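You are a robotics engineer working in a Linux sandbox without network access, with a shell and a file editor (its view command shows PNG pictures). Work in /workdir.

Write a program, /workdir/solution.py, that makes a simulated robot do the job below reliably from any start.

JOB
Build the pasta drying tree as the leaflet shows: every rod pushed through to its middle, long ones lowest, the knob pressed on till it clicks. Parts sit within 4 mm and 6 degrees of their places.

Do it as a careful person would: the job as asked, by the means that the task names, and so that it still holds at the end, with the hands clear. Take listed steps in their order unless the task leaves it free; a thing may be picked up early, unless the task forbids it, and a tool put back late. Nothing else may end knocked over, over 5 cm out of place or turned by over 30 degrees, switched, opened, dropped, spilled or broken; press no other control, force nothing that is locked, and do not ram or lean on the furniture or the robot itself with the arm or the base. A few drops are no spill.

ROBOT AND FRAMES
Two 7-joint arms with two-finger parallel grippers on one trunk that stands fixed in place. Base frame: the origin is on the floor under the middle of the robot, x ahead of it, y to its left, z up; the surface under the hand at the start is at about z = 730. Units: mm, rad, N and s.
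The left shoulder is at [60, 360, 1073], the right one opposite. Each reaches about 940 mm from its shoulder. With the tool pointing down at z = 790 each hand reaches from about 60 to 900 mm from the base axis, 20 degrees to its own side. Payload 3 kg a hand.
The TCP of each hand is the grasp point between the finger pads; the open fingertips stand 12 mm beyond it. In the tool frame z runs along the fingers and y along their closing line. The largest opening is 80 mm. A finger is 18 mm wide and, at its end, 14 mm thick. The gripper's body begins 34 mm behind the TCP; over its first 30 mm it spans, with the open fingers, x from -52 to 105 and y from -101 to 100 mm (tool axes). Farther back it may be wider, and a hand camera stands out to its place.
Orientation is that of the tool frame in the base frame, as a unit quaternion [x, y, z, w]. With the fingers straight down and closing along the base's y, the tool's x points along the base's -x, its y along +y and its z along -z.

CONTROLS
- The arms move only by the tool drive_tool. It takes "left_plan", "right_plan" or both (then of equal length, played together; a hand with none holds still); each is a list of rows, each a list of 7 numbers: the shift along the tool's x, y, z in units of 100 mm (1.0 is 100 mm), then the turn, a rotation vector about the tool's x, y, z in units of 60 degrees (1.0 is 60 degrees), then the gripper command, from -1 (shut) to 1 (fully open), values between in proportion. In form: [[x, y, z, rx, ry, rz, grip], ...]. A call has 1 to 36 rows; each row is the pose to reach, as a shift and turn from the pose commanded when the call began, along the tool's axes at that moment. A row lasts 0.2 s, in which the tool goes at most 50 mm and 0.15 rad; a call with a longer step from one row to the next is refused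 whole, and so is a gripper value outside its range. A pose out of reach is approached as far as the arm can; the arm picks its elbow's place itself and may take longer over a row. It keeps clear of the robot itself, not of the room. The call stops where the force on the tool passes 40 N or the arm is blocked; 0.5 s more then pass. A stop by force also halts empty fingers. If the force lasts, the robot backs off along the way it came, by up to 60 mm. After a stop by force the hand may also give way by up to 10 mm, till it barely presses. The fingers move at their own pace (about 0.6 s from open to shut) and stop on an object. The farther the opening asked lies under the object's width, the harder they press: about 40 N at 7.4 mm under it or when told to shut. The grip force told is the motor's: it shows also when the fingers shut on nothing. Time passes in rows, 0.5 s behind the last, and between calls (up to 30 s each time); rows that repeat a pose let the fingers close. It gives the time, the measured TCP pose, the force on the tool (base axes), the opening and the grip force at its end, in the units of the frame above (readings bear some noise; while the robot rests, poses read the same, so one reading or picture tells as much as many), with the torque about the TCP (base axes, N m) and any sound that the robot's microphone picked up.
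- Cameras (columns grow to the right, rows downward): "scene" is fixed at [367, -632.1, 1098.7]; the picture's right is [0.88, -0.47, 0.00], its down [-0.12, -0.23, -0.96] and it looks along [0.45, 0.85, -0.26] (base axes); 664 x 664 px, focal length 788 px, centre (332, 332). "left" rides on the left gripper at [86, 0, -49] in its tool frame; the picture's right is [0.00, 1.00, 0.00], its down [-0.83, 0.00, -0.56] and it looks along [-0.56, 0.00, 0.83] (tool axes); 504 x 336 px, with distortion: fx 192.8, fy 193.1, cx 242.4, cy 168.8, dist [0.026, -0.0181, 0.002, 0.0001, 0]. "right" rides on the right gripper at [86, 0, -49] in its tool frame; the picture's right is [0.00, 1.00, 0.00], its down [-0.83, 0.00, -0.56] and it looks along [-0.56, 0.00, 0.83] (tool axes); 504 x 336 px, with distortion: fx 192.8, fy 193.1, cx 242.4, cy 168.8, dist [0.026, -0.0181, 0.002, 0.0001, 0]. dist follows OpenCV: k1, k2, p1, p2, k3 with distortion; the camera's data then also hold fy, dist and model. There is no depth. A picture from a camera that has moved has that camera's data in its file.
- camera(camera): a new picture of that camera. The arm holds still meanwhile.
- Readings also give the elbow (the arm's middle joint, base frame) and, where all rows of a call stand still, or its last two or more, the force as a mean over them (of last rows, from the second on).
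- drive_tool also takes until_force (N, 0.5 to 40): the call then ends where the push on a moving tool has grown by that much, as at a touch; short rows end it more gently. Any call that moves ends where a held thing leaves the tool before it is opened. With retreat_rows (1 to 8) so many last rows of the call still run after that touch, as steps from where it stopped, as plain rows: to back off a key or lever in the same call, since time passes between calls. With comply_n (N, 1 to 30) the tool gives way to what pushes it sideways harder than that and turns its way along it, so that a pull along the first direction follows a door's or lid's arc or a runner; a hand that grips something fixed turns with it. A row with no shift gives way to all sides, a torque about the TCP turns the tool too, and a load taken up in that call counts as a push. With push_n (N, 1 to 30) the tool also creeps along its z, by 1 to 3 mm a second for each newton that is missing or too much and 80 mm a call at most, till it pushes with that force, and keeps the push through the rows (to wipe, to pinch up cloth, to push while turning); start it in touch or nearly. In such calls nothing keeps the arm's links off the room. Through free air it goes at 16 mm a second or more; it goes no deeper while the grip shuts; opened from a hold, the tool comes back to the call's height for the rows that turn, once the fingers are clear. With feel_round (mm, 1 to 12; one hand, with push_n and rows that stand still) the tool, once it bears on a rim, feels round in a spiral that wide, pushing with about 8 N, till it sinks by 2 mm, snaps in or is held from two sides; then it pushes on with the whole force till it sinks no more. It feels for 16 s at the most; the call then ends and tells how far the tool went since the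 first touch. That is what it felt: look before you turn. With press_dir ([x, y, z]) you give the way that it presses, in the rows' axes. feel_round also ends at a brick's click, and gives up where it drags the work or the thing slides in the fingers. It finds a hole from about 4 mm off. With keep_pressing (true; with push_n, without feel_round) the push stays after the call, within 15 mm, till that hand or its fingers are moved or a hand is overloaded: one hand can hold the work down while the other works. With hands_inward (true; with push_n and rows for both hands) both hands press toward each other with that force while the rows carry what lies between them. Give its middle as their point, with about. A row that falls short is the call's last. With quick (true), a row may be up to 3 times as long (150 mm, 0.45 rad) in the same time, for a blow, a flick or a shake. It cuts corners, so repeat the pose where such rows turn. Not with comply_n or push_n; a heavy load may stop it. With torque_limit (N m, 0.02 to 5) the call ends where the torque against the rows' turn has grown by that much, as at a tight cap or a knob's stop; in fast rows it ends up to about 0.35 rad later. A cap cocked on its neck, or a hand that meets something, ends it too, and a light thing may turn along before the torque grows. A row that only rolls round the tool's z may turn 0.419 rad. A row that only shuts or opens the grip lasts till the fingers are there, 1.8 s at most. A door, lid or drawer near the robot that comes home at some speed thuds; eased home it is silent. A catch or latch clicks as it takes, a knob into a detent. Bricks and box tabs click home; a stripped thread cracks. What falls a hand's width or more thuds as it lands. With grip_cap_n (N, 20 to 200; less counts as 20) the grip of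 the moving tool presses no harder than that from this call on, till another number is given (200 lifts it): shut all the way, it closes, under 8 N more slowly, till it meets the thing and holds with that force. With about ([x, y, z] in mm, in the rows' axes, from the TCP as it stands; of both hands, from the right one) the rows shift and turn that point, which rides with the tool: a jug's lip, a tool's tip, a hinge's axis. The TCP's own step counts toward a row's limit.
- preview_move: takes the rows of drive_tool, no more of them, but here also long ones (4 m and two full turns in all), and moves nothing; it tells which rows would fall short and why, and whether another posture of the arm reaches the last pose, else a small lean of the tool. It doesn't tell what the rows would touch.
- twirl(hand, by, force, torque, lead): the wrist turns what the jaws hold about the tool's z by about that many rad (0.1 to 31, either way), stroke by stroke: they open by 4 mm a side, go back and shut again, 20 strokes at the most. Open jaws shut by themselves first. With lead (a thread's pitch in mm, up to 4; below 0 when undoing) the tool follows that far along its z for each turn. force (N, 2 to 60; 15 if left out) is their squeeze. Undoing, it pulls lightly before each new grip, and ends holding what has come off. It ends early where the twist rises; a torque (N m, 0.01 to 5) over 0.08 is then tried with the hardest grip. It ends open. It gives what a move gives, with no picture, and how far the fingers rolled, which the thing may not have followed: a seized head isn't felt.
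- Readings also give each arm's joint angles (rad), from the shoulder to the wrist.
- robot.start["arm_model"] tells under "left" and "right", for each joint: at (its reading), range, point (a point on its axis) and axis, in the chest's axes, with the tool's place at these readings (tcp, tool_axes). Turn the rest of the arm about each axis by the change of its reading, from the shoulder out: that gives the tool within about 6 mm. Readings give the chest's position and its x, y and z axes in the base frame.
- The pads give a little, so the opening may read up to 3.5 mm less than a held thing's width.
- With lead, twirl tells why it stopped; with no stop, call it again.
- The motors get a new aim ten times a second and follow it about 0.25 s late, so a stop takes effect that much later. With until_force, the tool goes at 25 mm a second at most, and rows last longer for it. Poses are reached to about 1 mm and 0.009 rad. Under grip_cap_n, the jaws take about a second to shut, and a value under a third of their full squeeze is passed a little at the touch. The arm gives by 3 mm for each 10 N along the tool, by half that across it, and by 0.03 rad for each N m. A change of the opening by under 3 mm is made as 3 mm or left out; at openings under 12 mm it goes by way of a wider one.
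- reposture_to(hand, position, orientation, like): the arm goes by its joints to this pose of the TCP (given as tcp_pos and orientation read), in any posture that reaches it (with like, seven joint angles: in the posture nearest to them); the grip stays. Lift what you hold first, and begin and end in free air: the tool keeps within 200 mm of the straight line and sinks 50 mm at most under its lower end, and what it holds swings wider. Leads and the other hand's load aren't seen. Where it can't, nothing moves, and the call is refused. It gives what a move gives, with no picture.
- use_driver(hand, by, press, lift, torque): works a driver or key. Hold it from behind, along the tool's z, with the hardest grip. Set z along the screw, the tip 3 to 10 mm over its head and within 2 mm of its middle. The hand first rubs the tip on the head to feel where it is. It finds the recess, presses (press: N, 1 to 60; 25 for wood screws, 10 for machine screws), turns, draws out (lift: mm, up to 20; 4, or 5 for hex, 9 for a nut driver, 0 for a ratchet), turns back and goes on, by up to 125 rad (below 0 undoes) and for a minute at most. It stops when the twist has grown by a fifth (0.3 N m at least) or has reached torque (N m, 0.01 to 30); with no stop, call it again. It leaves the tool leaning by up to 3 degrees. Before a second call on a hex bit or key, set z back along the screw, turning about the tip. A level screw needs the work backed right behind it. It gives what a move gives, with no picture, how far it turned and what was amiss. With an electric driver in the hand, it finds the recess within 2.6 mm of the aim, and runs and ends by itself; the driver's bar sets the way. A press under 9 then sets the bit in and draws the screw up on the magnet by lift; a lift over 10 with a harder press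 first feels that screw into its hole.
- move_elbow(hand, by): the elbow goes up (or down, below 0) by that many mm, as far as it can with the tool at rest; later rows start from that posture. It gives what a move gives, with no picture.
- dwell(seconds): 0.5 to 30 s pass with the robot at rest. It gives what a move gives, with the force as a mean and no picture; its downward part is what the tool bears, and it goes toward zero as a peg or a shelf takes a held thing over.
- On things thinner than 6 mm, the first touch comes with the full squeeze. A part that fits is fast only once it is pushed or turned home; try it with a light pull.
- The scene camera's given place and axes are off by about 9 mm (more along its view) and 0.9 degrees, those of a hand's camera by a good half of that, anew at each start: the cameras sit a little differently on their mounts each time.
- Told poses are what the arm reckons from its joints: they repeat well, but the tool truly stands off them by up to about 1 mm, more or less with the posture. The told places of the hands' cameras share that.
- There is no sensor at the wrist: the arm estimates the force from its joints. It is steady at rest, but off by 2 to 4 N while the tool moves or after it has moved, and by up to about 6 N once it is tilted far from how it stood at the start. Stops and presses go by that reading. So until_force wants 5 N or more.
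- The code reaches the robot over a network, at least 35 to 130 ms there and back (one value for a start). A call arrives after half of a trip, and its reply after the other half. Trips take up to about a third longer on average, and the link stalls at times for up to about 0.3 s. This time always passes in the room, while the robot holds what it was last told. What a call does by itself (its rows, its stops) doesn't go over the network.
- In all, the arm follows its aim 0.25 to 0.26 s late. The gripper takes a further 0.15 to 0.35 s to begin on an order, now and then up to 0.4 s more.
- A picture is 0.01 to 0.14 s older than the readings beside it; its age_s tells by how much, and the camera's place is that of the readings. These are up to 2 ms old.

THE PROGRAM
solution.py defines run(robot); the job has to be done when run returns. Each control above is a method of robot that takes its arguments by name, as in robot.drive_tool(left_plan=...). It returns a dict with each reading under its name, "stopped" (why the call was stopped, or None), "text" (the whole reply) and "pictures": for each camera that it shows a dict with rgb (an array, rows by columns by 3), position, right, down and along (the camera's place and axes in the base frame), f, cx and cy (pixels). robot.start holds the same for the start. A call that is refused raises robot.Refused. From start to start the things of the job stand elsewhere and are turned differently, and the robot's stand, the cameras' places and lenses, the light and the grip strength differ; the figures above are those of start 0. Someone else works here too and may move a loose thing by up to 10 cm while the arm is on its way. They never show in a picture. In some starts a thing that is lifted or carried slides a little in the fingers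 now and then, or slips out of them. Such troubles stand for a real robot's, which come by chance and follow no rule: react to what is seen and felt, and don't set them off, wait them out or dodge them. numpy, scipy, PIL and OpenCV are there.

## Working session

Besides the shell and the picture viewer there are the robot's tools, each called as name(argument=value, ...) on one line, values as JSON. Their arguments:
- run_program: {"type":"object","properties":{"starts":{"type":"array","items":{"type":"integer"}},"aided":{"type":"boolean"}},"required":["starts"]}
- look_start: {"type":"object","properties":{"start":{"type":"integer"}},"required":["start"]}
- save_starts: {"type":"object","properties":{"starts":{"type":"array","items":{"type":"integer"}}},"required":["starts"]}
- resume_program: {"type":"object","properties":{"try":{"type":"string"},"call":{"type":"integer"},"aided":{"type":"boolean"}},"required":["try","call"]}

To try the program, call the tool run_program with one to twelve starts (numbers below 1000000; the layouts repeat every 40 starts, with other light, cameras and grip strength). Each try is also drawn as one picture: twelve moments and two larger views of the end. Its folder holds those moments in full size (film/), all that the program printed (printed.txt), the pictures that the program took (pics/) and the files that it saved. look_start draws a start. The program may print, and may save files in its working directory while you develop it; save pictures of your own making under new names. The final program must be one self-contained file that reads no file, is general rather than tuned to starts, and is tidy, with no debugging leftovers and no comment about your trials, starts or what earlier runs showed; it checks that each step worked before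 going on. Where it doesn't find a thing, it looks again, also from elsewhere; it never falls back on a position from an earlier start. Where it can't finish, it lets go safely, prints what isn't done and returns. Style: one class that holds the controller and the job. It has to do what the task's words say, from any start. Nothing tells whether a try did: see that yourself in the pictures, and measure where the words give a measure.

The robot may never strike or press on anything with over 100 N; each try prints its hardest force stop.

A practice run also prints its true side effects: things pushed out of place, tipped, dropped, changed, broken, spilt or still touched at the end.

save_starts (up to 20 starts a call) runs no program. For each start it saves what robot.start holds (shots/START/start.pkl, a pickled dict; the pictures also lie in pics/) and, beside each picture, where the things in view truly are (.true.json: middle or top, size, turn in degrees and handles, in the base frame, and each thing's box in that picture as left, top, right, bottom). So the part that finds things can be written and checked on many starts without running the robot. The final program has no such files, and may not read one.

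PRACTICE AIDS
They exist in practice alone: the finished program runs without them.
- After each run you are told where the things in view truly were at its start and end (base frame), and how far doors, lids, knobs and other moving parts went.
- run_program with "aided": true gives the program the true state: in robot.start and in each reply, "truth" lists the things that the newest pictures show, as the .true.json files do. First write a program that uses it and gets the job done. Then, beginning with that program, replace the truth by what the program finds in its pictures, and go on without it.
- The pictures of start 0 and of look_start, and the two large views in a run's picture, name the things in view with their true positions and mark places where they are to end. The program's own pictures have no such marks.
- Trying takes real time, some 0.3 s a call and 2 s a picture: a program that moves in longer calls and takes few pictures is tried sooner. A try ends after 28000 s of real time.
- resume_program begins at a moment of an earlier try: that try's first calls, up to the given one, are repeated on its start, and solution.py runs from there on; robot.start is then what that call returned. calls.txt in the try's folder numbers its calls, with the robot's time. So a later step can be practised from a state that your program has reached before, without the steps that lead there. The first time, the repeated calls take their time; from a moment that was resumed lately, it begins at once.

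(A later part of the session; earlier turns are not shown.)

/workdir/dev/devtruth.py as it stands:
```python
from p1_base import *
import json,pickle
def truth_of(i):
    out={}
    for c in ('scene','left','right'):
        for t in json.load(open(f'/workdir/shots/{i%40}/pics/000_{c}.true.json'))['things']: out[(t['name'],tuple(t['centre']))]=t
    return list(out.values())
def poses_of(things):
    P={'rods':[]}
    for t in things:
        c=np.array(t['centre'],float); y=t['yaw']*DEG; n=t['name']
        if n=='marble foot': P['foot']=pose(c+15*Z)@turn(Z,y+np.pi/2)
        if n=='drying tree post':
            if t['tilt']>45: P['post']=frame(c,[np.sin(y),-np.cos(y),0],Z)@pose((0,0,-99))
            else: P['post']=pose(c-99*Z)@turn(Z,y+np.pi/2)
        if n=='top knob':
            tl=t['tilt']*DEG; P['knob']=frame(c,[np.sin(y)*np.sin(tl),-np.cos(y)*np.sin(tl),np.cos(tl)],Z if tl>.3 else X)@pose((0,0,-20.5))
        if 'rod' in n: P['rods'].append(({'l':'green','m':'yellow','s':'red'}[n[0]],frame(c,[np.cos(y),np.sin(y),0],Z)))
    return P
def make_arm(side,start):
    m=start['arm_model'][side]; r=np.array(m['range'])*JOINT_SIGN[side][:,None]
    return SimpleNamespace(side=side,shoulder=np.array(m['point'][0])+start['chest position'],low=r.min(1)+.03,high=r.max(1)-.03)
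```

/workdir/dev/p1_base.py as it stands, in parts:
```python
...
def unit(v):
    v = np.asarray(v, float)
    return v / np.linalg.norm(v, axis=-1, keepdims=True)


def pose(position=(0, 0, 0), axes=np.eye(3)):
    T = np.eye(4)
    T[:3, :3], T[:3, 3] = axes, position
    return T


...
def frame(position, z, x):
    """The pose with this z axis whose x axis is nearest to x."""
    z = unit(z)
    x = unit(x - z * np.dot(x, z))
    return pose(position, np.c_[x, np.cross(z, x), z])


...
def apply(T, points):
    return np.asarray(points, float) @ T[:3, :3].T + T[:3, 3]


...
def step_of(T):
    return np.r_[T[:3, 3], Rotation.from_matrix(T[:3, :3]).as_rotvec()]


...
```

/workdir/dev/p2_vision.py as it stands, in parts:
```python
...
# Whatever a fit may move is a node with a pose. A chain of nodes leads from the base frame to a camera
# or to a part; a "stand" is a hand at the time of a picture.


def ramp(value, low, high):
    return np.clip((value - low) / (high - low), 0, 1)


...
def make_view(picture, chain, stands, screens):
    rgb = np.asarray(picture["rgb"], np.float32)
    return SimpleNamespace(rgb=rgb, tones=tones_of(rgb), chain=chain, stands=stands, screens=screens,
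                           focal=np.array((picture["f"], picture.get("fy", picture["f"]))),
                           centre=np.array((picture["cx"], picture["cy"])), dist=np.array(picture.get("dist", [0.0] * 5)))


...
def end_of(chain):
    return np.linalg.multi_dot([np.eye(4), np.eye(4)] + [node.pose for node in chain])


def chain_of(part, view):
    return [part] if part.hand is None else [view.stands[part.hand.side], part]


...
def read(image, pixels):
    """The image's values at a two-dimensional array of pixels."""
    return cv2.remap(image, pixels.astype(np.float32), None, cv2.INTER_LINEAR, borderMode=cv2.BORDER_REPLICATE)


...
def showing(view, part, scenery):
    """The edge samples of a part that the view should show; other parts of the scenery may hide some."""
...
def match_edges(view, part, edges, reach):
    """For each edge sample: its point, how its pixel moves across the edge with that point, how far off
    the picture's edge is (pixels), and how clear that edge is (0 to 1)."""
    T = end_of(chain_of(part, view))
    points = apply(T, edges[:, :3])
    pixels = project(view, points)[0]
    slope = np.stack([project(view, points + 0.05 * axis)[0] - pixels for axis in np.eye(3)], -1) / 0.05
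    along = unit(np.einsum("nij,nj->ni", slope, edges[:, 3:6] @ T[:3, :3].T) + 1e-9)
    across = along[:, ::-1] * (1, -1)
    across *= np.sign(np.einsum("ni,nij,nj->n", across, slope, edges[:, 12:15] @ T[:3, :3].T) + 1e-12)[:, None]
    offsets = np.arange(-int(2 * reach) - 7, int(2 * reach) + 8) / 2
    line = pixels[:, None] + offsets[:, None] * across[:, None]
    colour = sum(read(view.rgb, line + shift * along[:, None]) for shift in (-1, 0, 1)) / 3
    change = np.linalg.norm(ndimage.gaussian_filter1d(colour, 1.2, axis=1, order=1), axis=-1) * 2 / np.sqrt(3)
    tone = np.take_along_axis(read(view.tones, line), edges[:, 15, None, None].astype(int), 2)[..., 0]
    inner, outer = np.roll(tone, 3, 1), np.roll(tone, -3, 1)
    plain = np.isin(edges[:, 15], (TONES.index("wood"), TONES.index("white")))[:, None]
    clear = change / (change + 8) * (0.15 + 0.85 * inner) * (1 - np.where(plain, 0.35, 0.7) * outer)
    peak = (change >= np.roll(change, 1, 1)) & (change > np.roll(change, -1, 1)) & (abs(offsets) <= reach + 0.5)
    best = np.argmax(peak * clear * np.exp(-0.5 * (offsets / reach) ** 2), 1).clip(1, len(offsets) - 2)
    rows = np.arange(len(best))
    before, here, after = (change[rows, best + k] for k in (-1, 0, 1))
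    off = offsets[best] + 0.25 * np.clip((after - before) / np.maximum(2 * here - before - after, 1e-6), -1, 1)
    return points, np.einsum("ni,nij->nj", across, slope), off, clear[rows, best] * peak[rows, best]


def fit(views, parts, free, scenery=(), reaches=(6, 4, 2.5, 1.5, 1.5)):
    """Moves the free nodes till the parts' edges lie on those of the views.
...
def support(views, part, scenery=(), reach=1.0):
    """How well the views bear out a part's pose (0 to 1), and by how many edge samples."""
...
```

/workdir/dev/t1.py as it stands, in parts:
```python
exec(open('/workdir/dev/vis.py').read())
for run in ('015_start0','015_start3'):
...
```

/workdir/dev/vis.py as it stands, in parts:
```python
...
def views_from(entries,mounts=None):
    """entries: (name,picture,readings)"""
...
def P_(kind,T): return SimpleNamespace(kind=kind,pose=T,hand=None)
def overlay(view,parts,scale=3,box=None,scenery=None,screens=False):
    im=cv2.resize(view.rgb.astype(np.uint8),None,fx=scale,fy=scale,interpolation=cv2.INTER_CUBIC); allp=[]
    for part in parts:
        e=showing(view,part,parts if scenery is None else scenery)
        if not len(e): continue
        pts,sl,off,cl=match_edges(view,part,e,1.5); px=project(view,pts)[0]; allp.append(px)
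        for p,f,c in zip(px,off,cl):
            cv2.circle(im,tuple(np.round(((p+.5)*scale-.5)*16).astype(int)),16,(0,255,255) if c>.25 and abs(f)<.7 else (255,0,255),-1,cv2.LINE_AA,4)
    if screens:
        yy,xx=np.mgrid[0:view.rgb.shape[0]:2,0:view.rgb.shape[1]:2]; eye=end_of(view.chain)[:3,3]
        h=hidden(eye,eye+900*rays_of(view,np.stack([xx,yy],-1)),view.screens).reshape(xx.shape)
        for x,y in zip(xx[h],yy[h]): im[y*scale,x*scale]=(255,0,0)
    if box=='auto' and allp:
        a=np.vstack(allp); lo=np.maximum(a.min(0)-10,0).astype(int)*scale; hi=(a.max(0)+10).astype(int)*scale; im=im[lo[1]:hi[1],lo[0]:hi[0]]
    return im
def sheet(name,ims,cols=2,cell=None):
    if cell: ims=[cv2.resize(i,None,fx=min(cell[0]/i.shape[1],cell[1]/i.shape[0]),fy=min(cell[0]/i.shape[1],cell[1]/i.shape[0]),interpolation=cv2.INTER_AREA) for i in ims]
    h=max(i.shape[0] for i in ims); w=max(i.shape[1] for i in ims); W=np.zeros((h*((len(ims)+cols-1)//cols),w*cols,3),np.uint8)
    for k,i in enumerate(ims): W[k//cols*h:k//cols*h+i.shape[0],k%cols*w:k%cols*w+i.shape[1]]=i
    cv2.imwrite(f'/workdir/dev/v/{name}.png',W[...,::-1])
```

```bash
cd /workdir; python3 - <<'EOF'
s=open('/workdir/dev/p2_vision.py').read()
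s=s.replace("return SimpleNamespace(rgb=rgb, tones","return SimpleNamespace(rgb=(rgb / 255) ** GAMMA, tones")
s=s.replace('''def ramp(''','''GAMMA = 1.5  # With this power of the pixel values a blurred edge stays in its place.


def ramp(''').replace('''at the time of a picture.


GAMMA''','''at the time of a picture.
GAMMA''')
s=s.replace("axis=-1) * 2 / np.sqrt(3)\n","axis=-1)\n    contrast = change / (ndimage.gaussian_filter1d(colour.max(-1), 2, axis=1) + 0.02) ** (1 - 1 / GAMMA)\n")
s=s.replace("clear = change / (change + 8) *","clear = contrast / (contrast + 0.03) *")
open('/workdir/dev/p2_vision.py','w').write(s)
s=open('/workdir/dev/vis.py').read()
s=s.replace("view.rgb.astype(np.uint8)","(255*view.rgb**(1/GAMMA)).astype(np.uint8)")
open('/workdir/dev/vis.py','w').write(s)
EOF
cat > dev/t2.py <<'EOF'
exec(open('/workdir/dev/vis.py').read())
log=pickle.load(open('/workdir/runs/005_start36/log.pkl','rb'))
views,mounts=views_from([(e[0],e[1]['pictures'][e[0]],e[2]) for e in log])
P=poses_of(truth_of(36)); F=P['foot']
foot=P_('foot',F); board=P_('board',F@pose((0,-10,-30))); rods=[P_(k,T) for k,T in P['rods']]; post=P_('post',P['post'])
a=-154*DEG; knob=P_('knob',frame((616,180,757),(np.cos(a),np.sin(a),-.09),Z)@pose((0,0,-20.5)))
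flat=(8,8,.05,1e-4,1e-4,.05); any6=(5,5,5,.05,.05,.05)
cams=[(m,[6]*3+[.012]*3) for m in mounts.values()]
sc=[foot,post,knob]+rods
fit(views,[foot,board],[(foot,flat),(board,flat)]+cams,sc,(12,10,8,6,4,3,2))
stands=[(v.chain[0],[.6]*3+[.002]*3) for v in views if v.name!='scene']
fit(views,[foot,board]+rods,[(foot,flat),(board,flat)]+cams+stands+[(r,(3,3,1,.01,.01,.03)) for r in rods],sc,(6,4,3,2,1.5,1.5))
fit(views,[post,knob],[(post,any6),(knob,(5,5,5,.3,.3,.3))],sc,(8,6,4,3,2,1.5))
fit(views,[foot,board,post,knob]+rods,[(foot,flat),(board,flat),(post,any6),(knob,(5,5,5,.3,.3,.3))]+cams+stands+[(r,(3,3,1,.01,.01,.03)) for r in rods],sc,(3,2,1.5,1.5))
for k,m in mounts.items(): print(k,step_of(inv(m.told)@m.pose)*[1,1,1,57,57,57])
print(np.array([step_of(inv(s.told)@s.pose)*[1,1,1,1e3,1e3,1e3] for s,_ in stands]).std(0))
print('foot',foot.pose[:3,3],'post',apply(post.pose,99*Z),post.pose[:3,2],post.pose[:3,0],'knob',apply(knob.pose,20.5*Z),knob.pose[:3,2])
for p in sc: print(p.kind,support(views,p,sc))
pickle.dump({k:m.pose for k,m in mounts.items()}|dict(foot=foot.pose,post=post.pose,knob=knob.pose),open('/workdir/dev/v/cal36.pkl','wb'))
if __name__=='__main__':
    sheet('a',[overlay(views[k],[post],5,'auto',sc) for k in (1,2,3)]+[overlay(views[k],[knob],9,'auto',sc) for k in (6,7,8)]+[overlay(views[k],[foot],4,'auto',sc) for k in (9,10)]+[overlay(views[13],rods,4,'auto',sc)],3,(660,600))
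EOF
python3 dev/t2.py
```

```text
left [ 4.47  5.43  1.03 -0.39  0.14  0.35]
right [-0.44 -3.3   0.6   0.03 -0.28 -0.72]
scene [  3.59   2.61 -13.28   0.55   0.12   0.18]
[0.21 0.24 0.28 0.57 0.6  0.72]
foot [728.17 210.95 772.15] post [719.65 567.65 759.33] [ 0.99 -0.12  0.  ] [-0. -0.  1.] knob [618.78 176.22 758.37] [-0.91 -0.42 -0.06]
foot (np.float64(0.5863790696620259), 1852)
post (np.float64(0.49115345800786203), 2131)
knob (np.float64(0.3602398399141816), 417)
green (np.float64(0.5414184977430226), 681)
green (np.float64(0.5138189241065202), 1017)
yellow (np.float64(0.49562395353659516), 491)
yellow (np.float64(0.5201812397431277), 717)
red (np.float64(0.45318984006896323), 780)
red (np.float64(0.47334570828698314), 478)
```

View /workdir/dev/v/a.png

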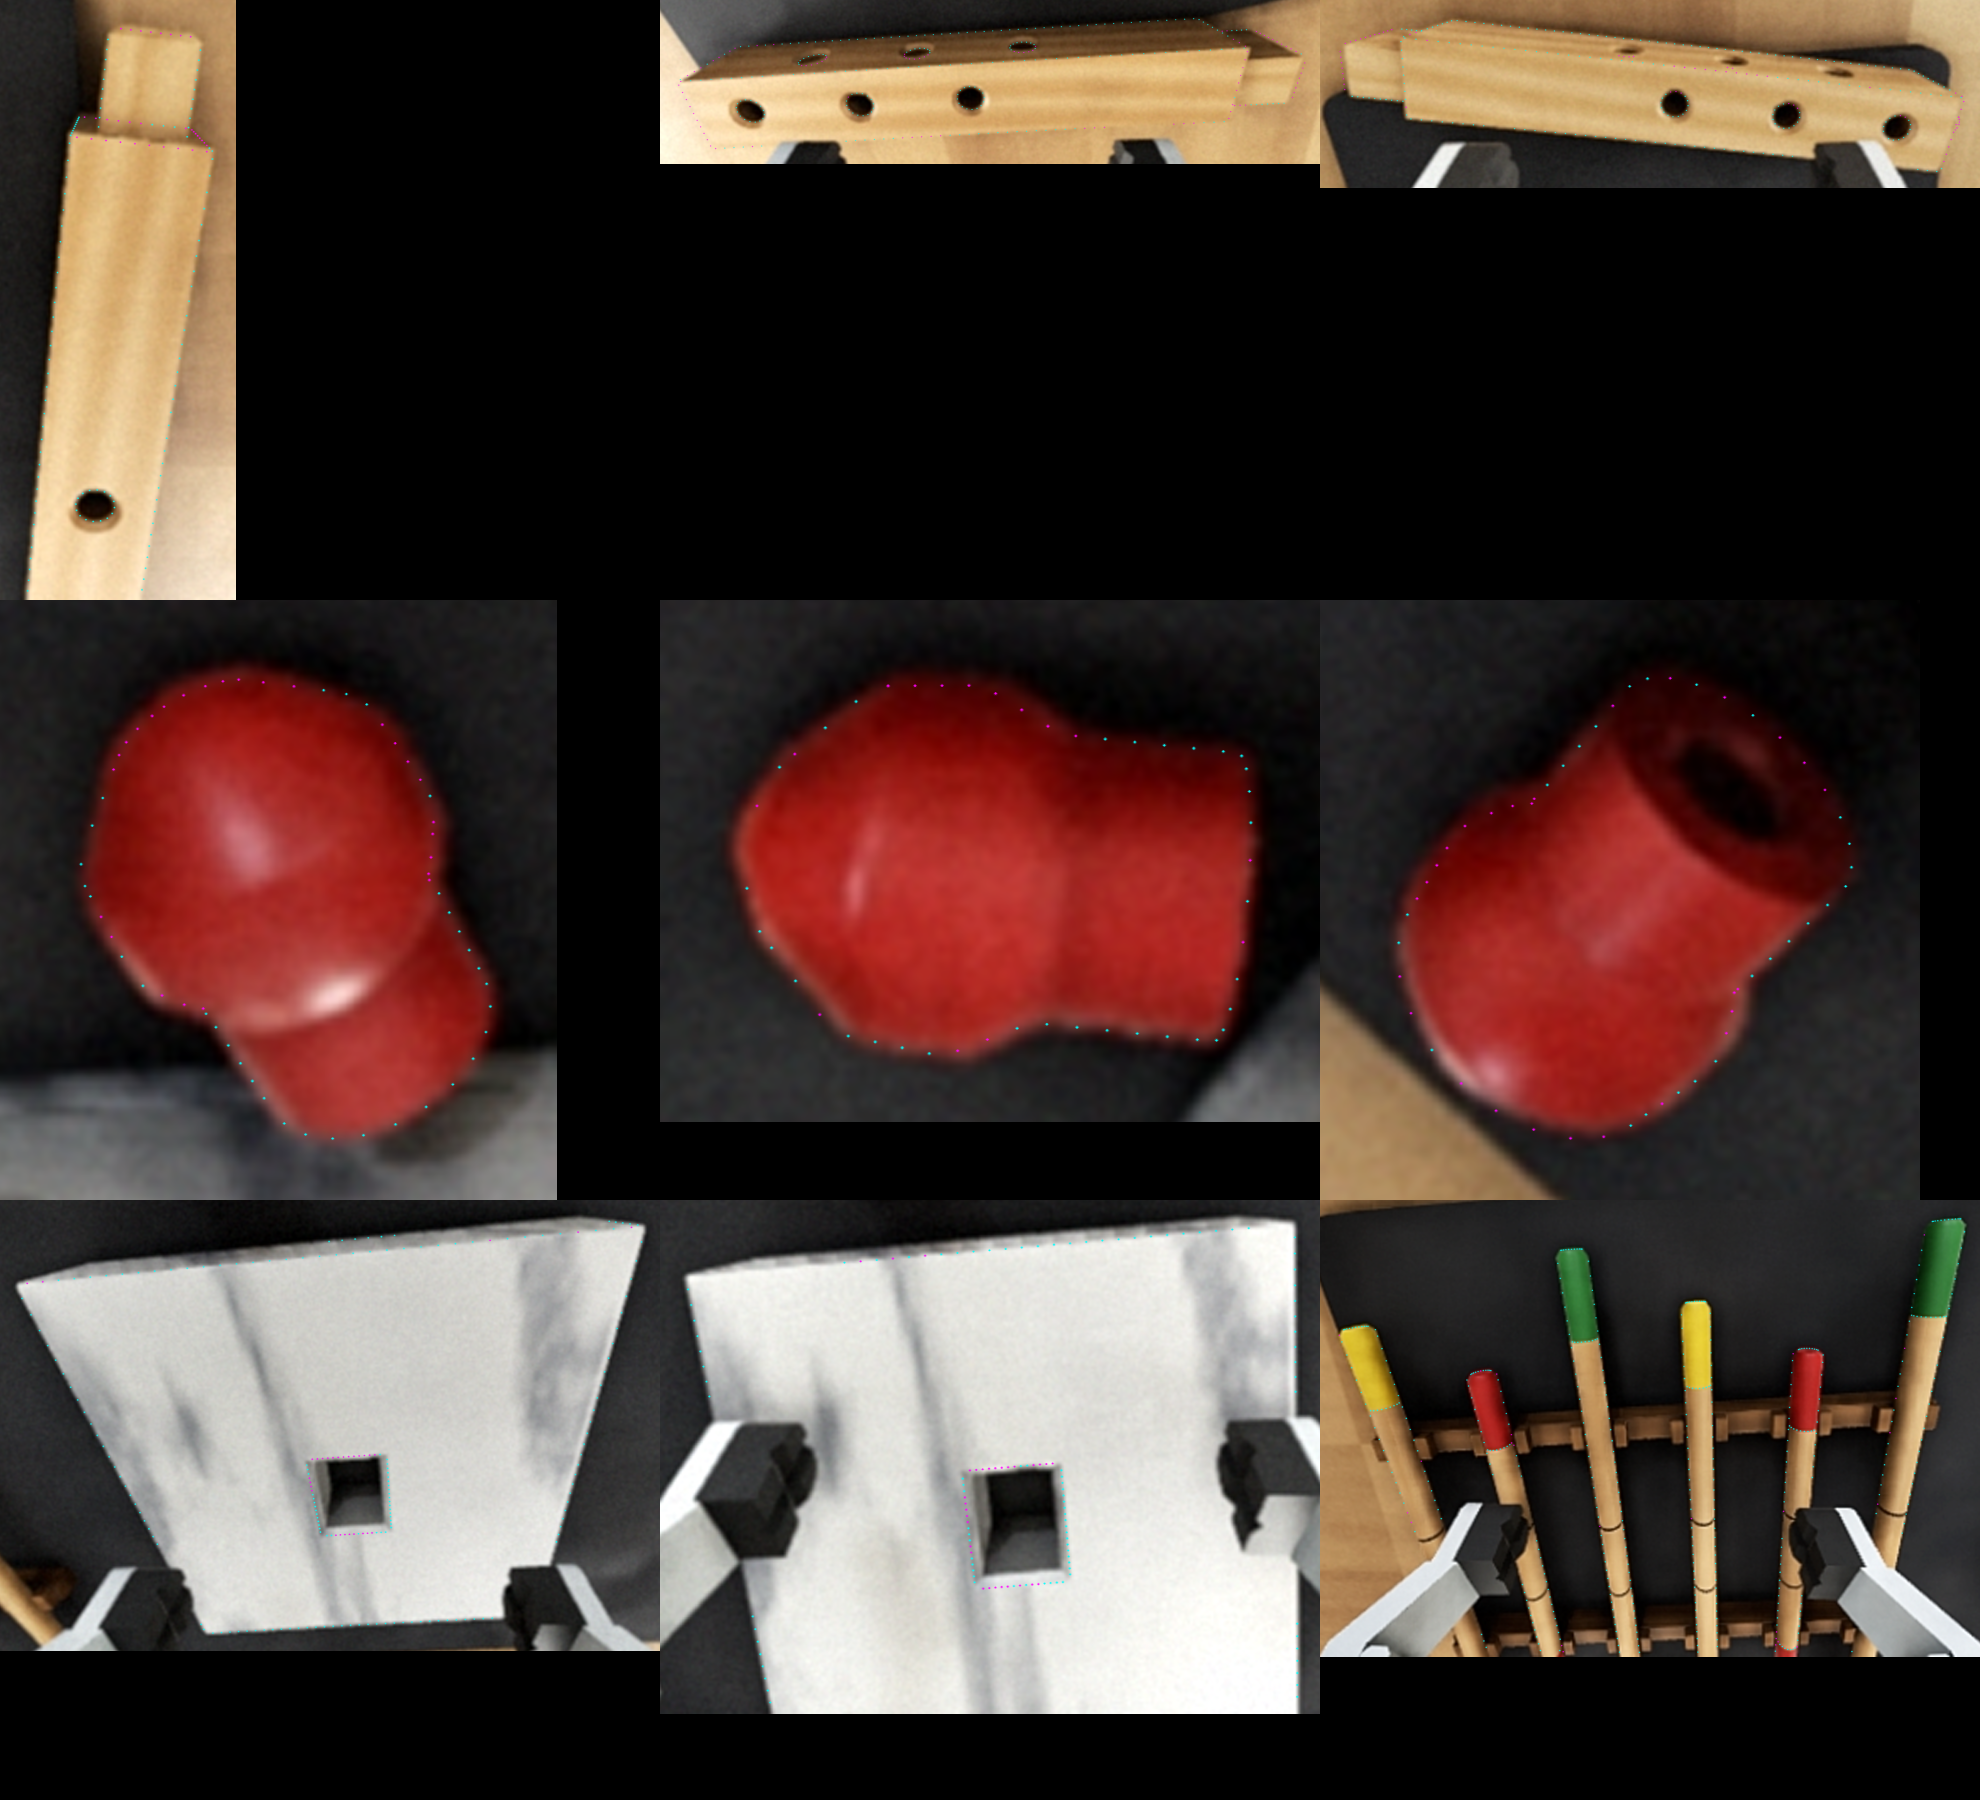

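```bash
cd /workdir; cat > dev/t3.py <<'EOF'
exec(open('/workdir/dev/t2.py').read().split("for k,m in mounts.items(): print")[0])
def solve(views,part,fields,sc,free_pose=True,reach=2):
    Js=[];offs=[];ws=[]
    for v in views:
        e=showing(v,part,sc)
        if not len(e): continue
        pts,sl,off,cl=match_edges(v,part,e,reach); T=end_of(chain_of(part,v)); s=sl@T[:3,:3]
        Js.append(np.c_[np.stack([(f(e)*s).sum(1) for f in fields.values()],1),s*free_pose,np.cross(e[:,:3],s)*free_pose]); offs.append(off); ws.append(cl)
    J=np.vstack(Js); off=np.concatenate(offs); cl=np.concatenate(ws); x=np.zeros(J.shape[1])
    for wd in (2,1,.7,.7):
        w=cl/(1+((off-J@x)/wd)**2)**2; H=J.T@(J*w[:,None])+np.diag([.05]*len(fields)+[.3]*3+[100]*3); x=np.linalg.solve(H,J.T@(w*off))
    sd=np.sqrt(np.diag(np.linalg.inv(H)))*.4
    print(part.kind,{k:f'{a:.2f}±{b:.2f}' for k,a,b in zip(fields,x,sd)},x[-6:-3])
z=lambda e:e[:,2]; rad=lambda e:unit(e[:,:3]*(1,1,0)+1e-9); m=lambda c,d:np.asarray(c)[:,None]*d
bore=lambda e:e[:,15]==2
postf={'top':lambda e:m(abs(z(e)-POST_LENGTH)<.01,Z),'w':lambda e:m(~bore(e)&(z(e)>-.01)&(z(e)<POST_LENGTH+.01),np.sign(e[:,:3])*(abs(e[:,:3])>15.9)*(1,1,0)),
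 'tenon':lambda e:m(z(e)<-TENON_LENGTH+.1,-Z),'tx':lambda e:m(z(e)<-1,np.sign(e[:,:3])*(abs(abs(e[:,:3])-14)<.01)*X),'ty':lambda e:m(z(e)<-1,np.sign(e[:,:3])*(abs(abs(e[:,:3])-10)<.01)*Y),
 'peg':lambda e:m(z(e)>POST_LENGTH+10,Z),'pegr':lambda e:m(z(e)>POST_LENGTH+.5,rad(e)),
 'br':lambda e:m(bore(e),e[:,12:15]),'bdepth':lambda e:m(bore(e),-e[:,6:9])}
for h,_,_ in BORES: postf[f'b{h:.0f}']=lambda e,h=h:m(bore(e)&(abs(z(e)-h)<8),Z)
solve(views,post,postf,sc)
kf={f'r{zz}':lambda e,k=k:m(np.interp(z(e),KNOB_OUTLINE[:,0],np.eye(len(KNOB_OUTLINE))[k]),rad(e)) for k,zz in enumerate(KNOB_OUTLINE[:,0])}
solve(views,knob,kf,sc,reach=3)
for r in rods:
    L=ROD_LENGTH[r.kind]/2
    solve(views,r,{'end':lambda e:m(abs(z(e))>L-2,np.sign(z(e))[:,None]*Z),'tip':lambda e:m(e[:,16]>0,-np.sign(z(e))[:,None]*Z),'r':lambda e:m(e[:,16]==0,rad(e))},sc)
solve(views,foot,{'half':lambda e:m(abs(e[:,:2]).max(1)>60,np.sign(e[:,:3])*(abs(e[:,:3])>69.9)),'h':lambda e:m(z(e)<-29.9,-Z),'sx':lambda e:m((abs(e[:,:2]).max(1)<30),-e[:,12:15]*X),'sy':lambda e:m((abs(e[:,:2]).max(1)<30),-e[:,12:15]*Y)},sc)
print('standing')
E=[]
for run,sel in (('011',lambda k,c:c=='left' and k<6),('013',lambda k,c:k in(0,2,4,6,7,8))):
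    log=pickle.load(open(f'/workdir/runs/{run}_start36/log.pkl','rb'))
    E+=[(e[0],e[1]['pictures'][e[0]],e[2]) for k,e in enumerate(log) if sel(k,e[0])]
log=pickle.load(open('/workdir/runs/009_start36/log.pkl','rb')); E+=[(e[0],e[1]['pictures'][e[0]],e[2]) for e in log[-5:]]
V,_=views_from(E,mounts); post.pose=foot.pose.copy()
st=[(v.chain[0],[.6]*3+[.002]*3) for v in V if v.name!='scene']
fit(V,[foot,post],st+[(post,(.3,.3,.01,1e-3,1e-3,.02))],[foot,post],(4,3,2,1.5,1.5))
print(step_of(inv(foot.pose)@post.pose))
solve(V,post,postf,[foot,post],False)
sheet('a',[overlay(v,[post],5,'auto',[foot,post]) for v in V if len(showing(v,post,[foot]))>50][:10],5,(400,900))
EOF
python3 dev/t3.py
```

```text
post {'top': '-0.37±0.11', 'w': '0.05±0.01', 'tenon': '-0.31±0.09', 'tx': '0.08±0.13', 'ty': '0.00±0.05', 'peg': '-0.10±0.26', 'pegr': '-0.48±0.24', 'br': '0.02±0.02', 'bdepth': '-0.03±0.04', 'b79': '0.70±0.12', 'b101': '0.75±0.08', 'b123': '0.74±0.14', 'b145': '0.67±0.09', 'b167': '0.75±0.14', 'b189': '0.60±0.10'} [-0.07 -0.   -0.6 ]
knob {'r0.0': '-0.06±0.08', 'r15.0': '0.53±0.10', 'r22.0': '0.77±0.10', 'r31.0': '0.05±0.09', 'r38.0': '1.27±0.16', 'r41.0': '2.06±0.71'} [ 0.06  0.09 -0.34]
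green {'end': '0.09±0.08', 'tip': '-0.16±0.09', 'r': '-0.13±0.03'} [ 0.12 -0.01  0.08]
green {'end': '0.01±0.07', 'tip': '-0.07±0.07', 'r': '-0.10±0.02'} [ 0.07 -0.01  0.02]
yellow {'end': '-0.12±0.11', 'tip': '0.11±0.12', 'r': '-0.11±0.03'} [-0.02 -0.   -0.07]
yellow {'end': '0.08±0.08', 'tip': '0.07±0.09', 'r': '-0.13±0.03'} [ 0.1   0.   -0.01]
red {'end': '-0.10±0.08', 'tip': '-0.12±0.07', 'r': '-0.13±0.03'} [ 0.1   0.02 -0.03]
red {'end': '0.03±0.12', 'tip': '-0.22±0.11', 'r': '-0.17±0.04'} [ 0.23 -0.12 -0.05]
foot {'half': '0.05±0.02', 'h': '-0.76±0.07', 'sx': '-0.86±0.05', 'sy': '-0.10±0.04'} [-0.01  0.01 -0.07]
standing
[-0.37  0.1   0.    0.   -0.    0.  ]
post {'top': '0.06±0.03', 'w': '0.02±0.01', 'tenon': '0.00±1.79', 'tx': '0.00±1.79', 'ty': '0.00±1.79', 'peg': '0.00±0.06', 'pegr': '-0.08±0.07', 'br': '0.06±0.03', 'bdepth': '-0.26±0.05', 'b79': '1.30±0.12', 'b101': '0.90±0.15', 'b123': '1.29±0.10', 'b145': '1.02±0.11', 'b167': '1.37±0.09', 'b189': '0.92±0.08'} [0. 0. 0.]
```

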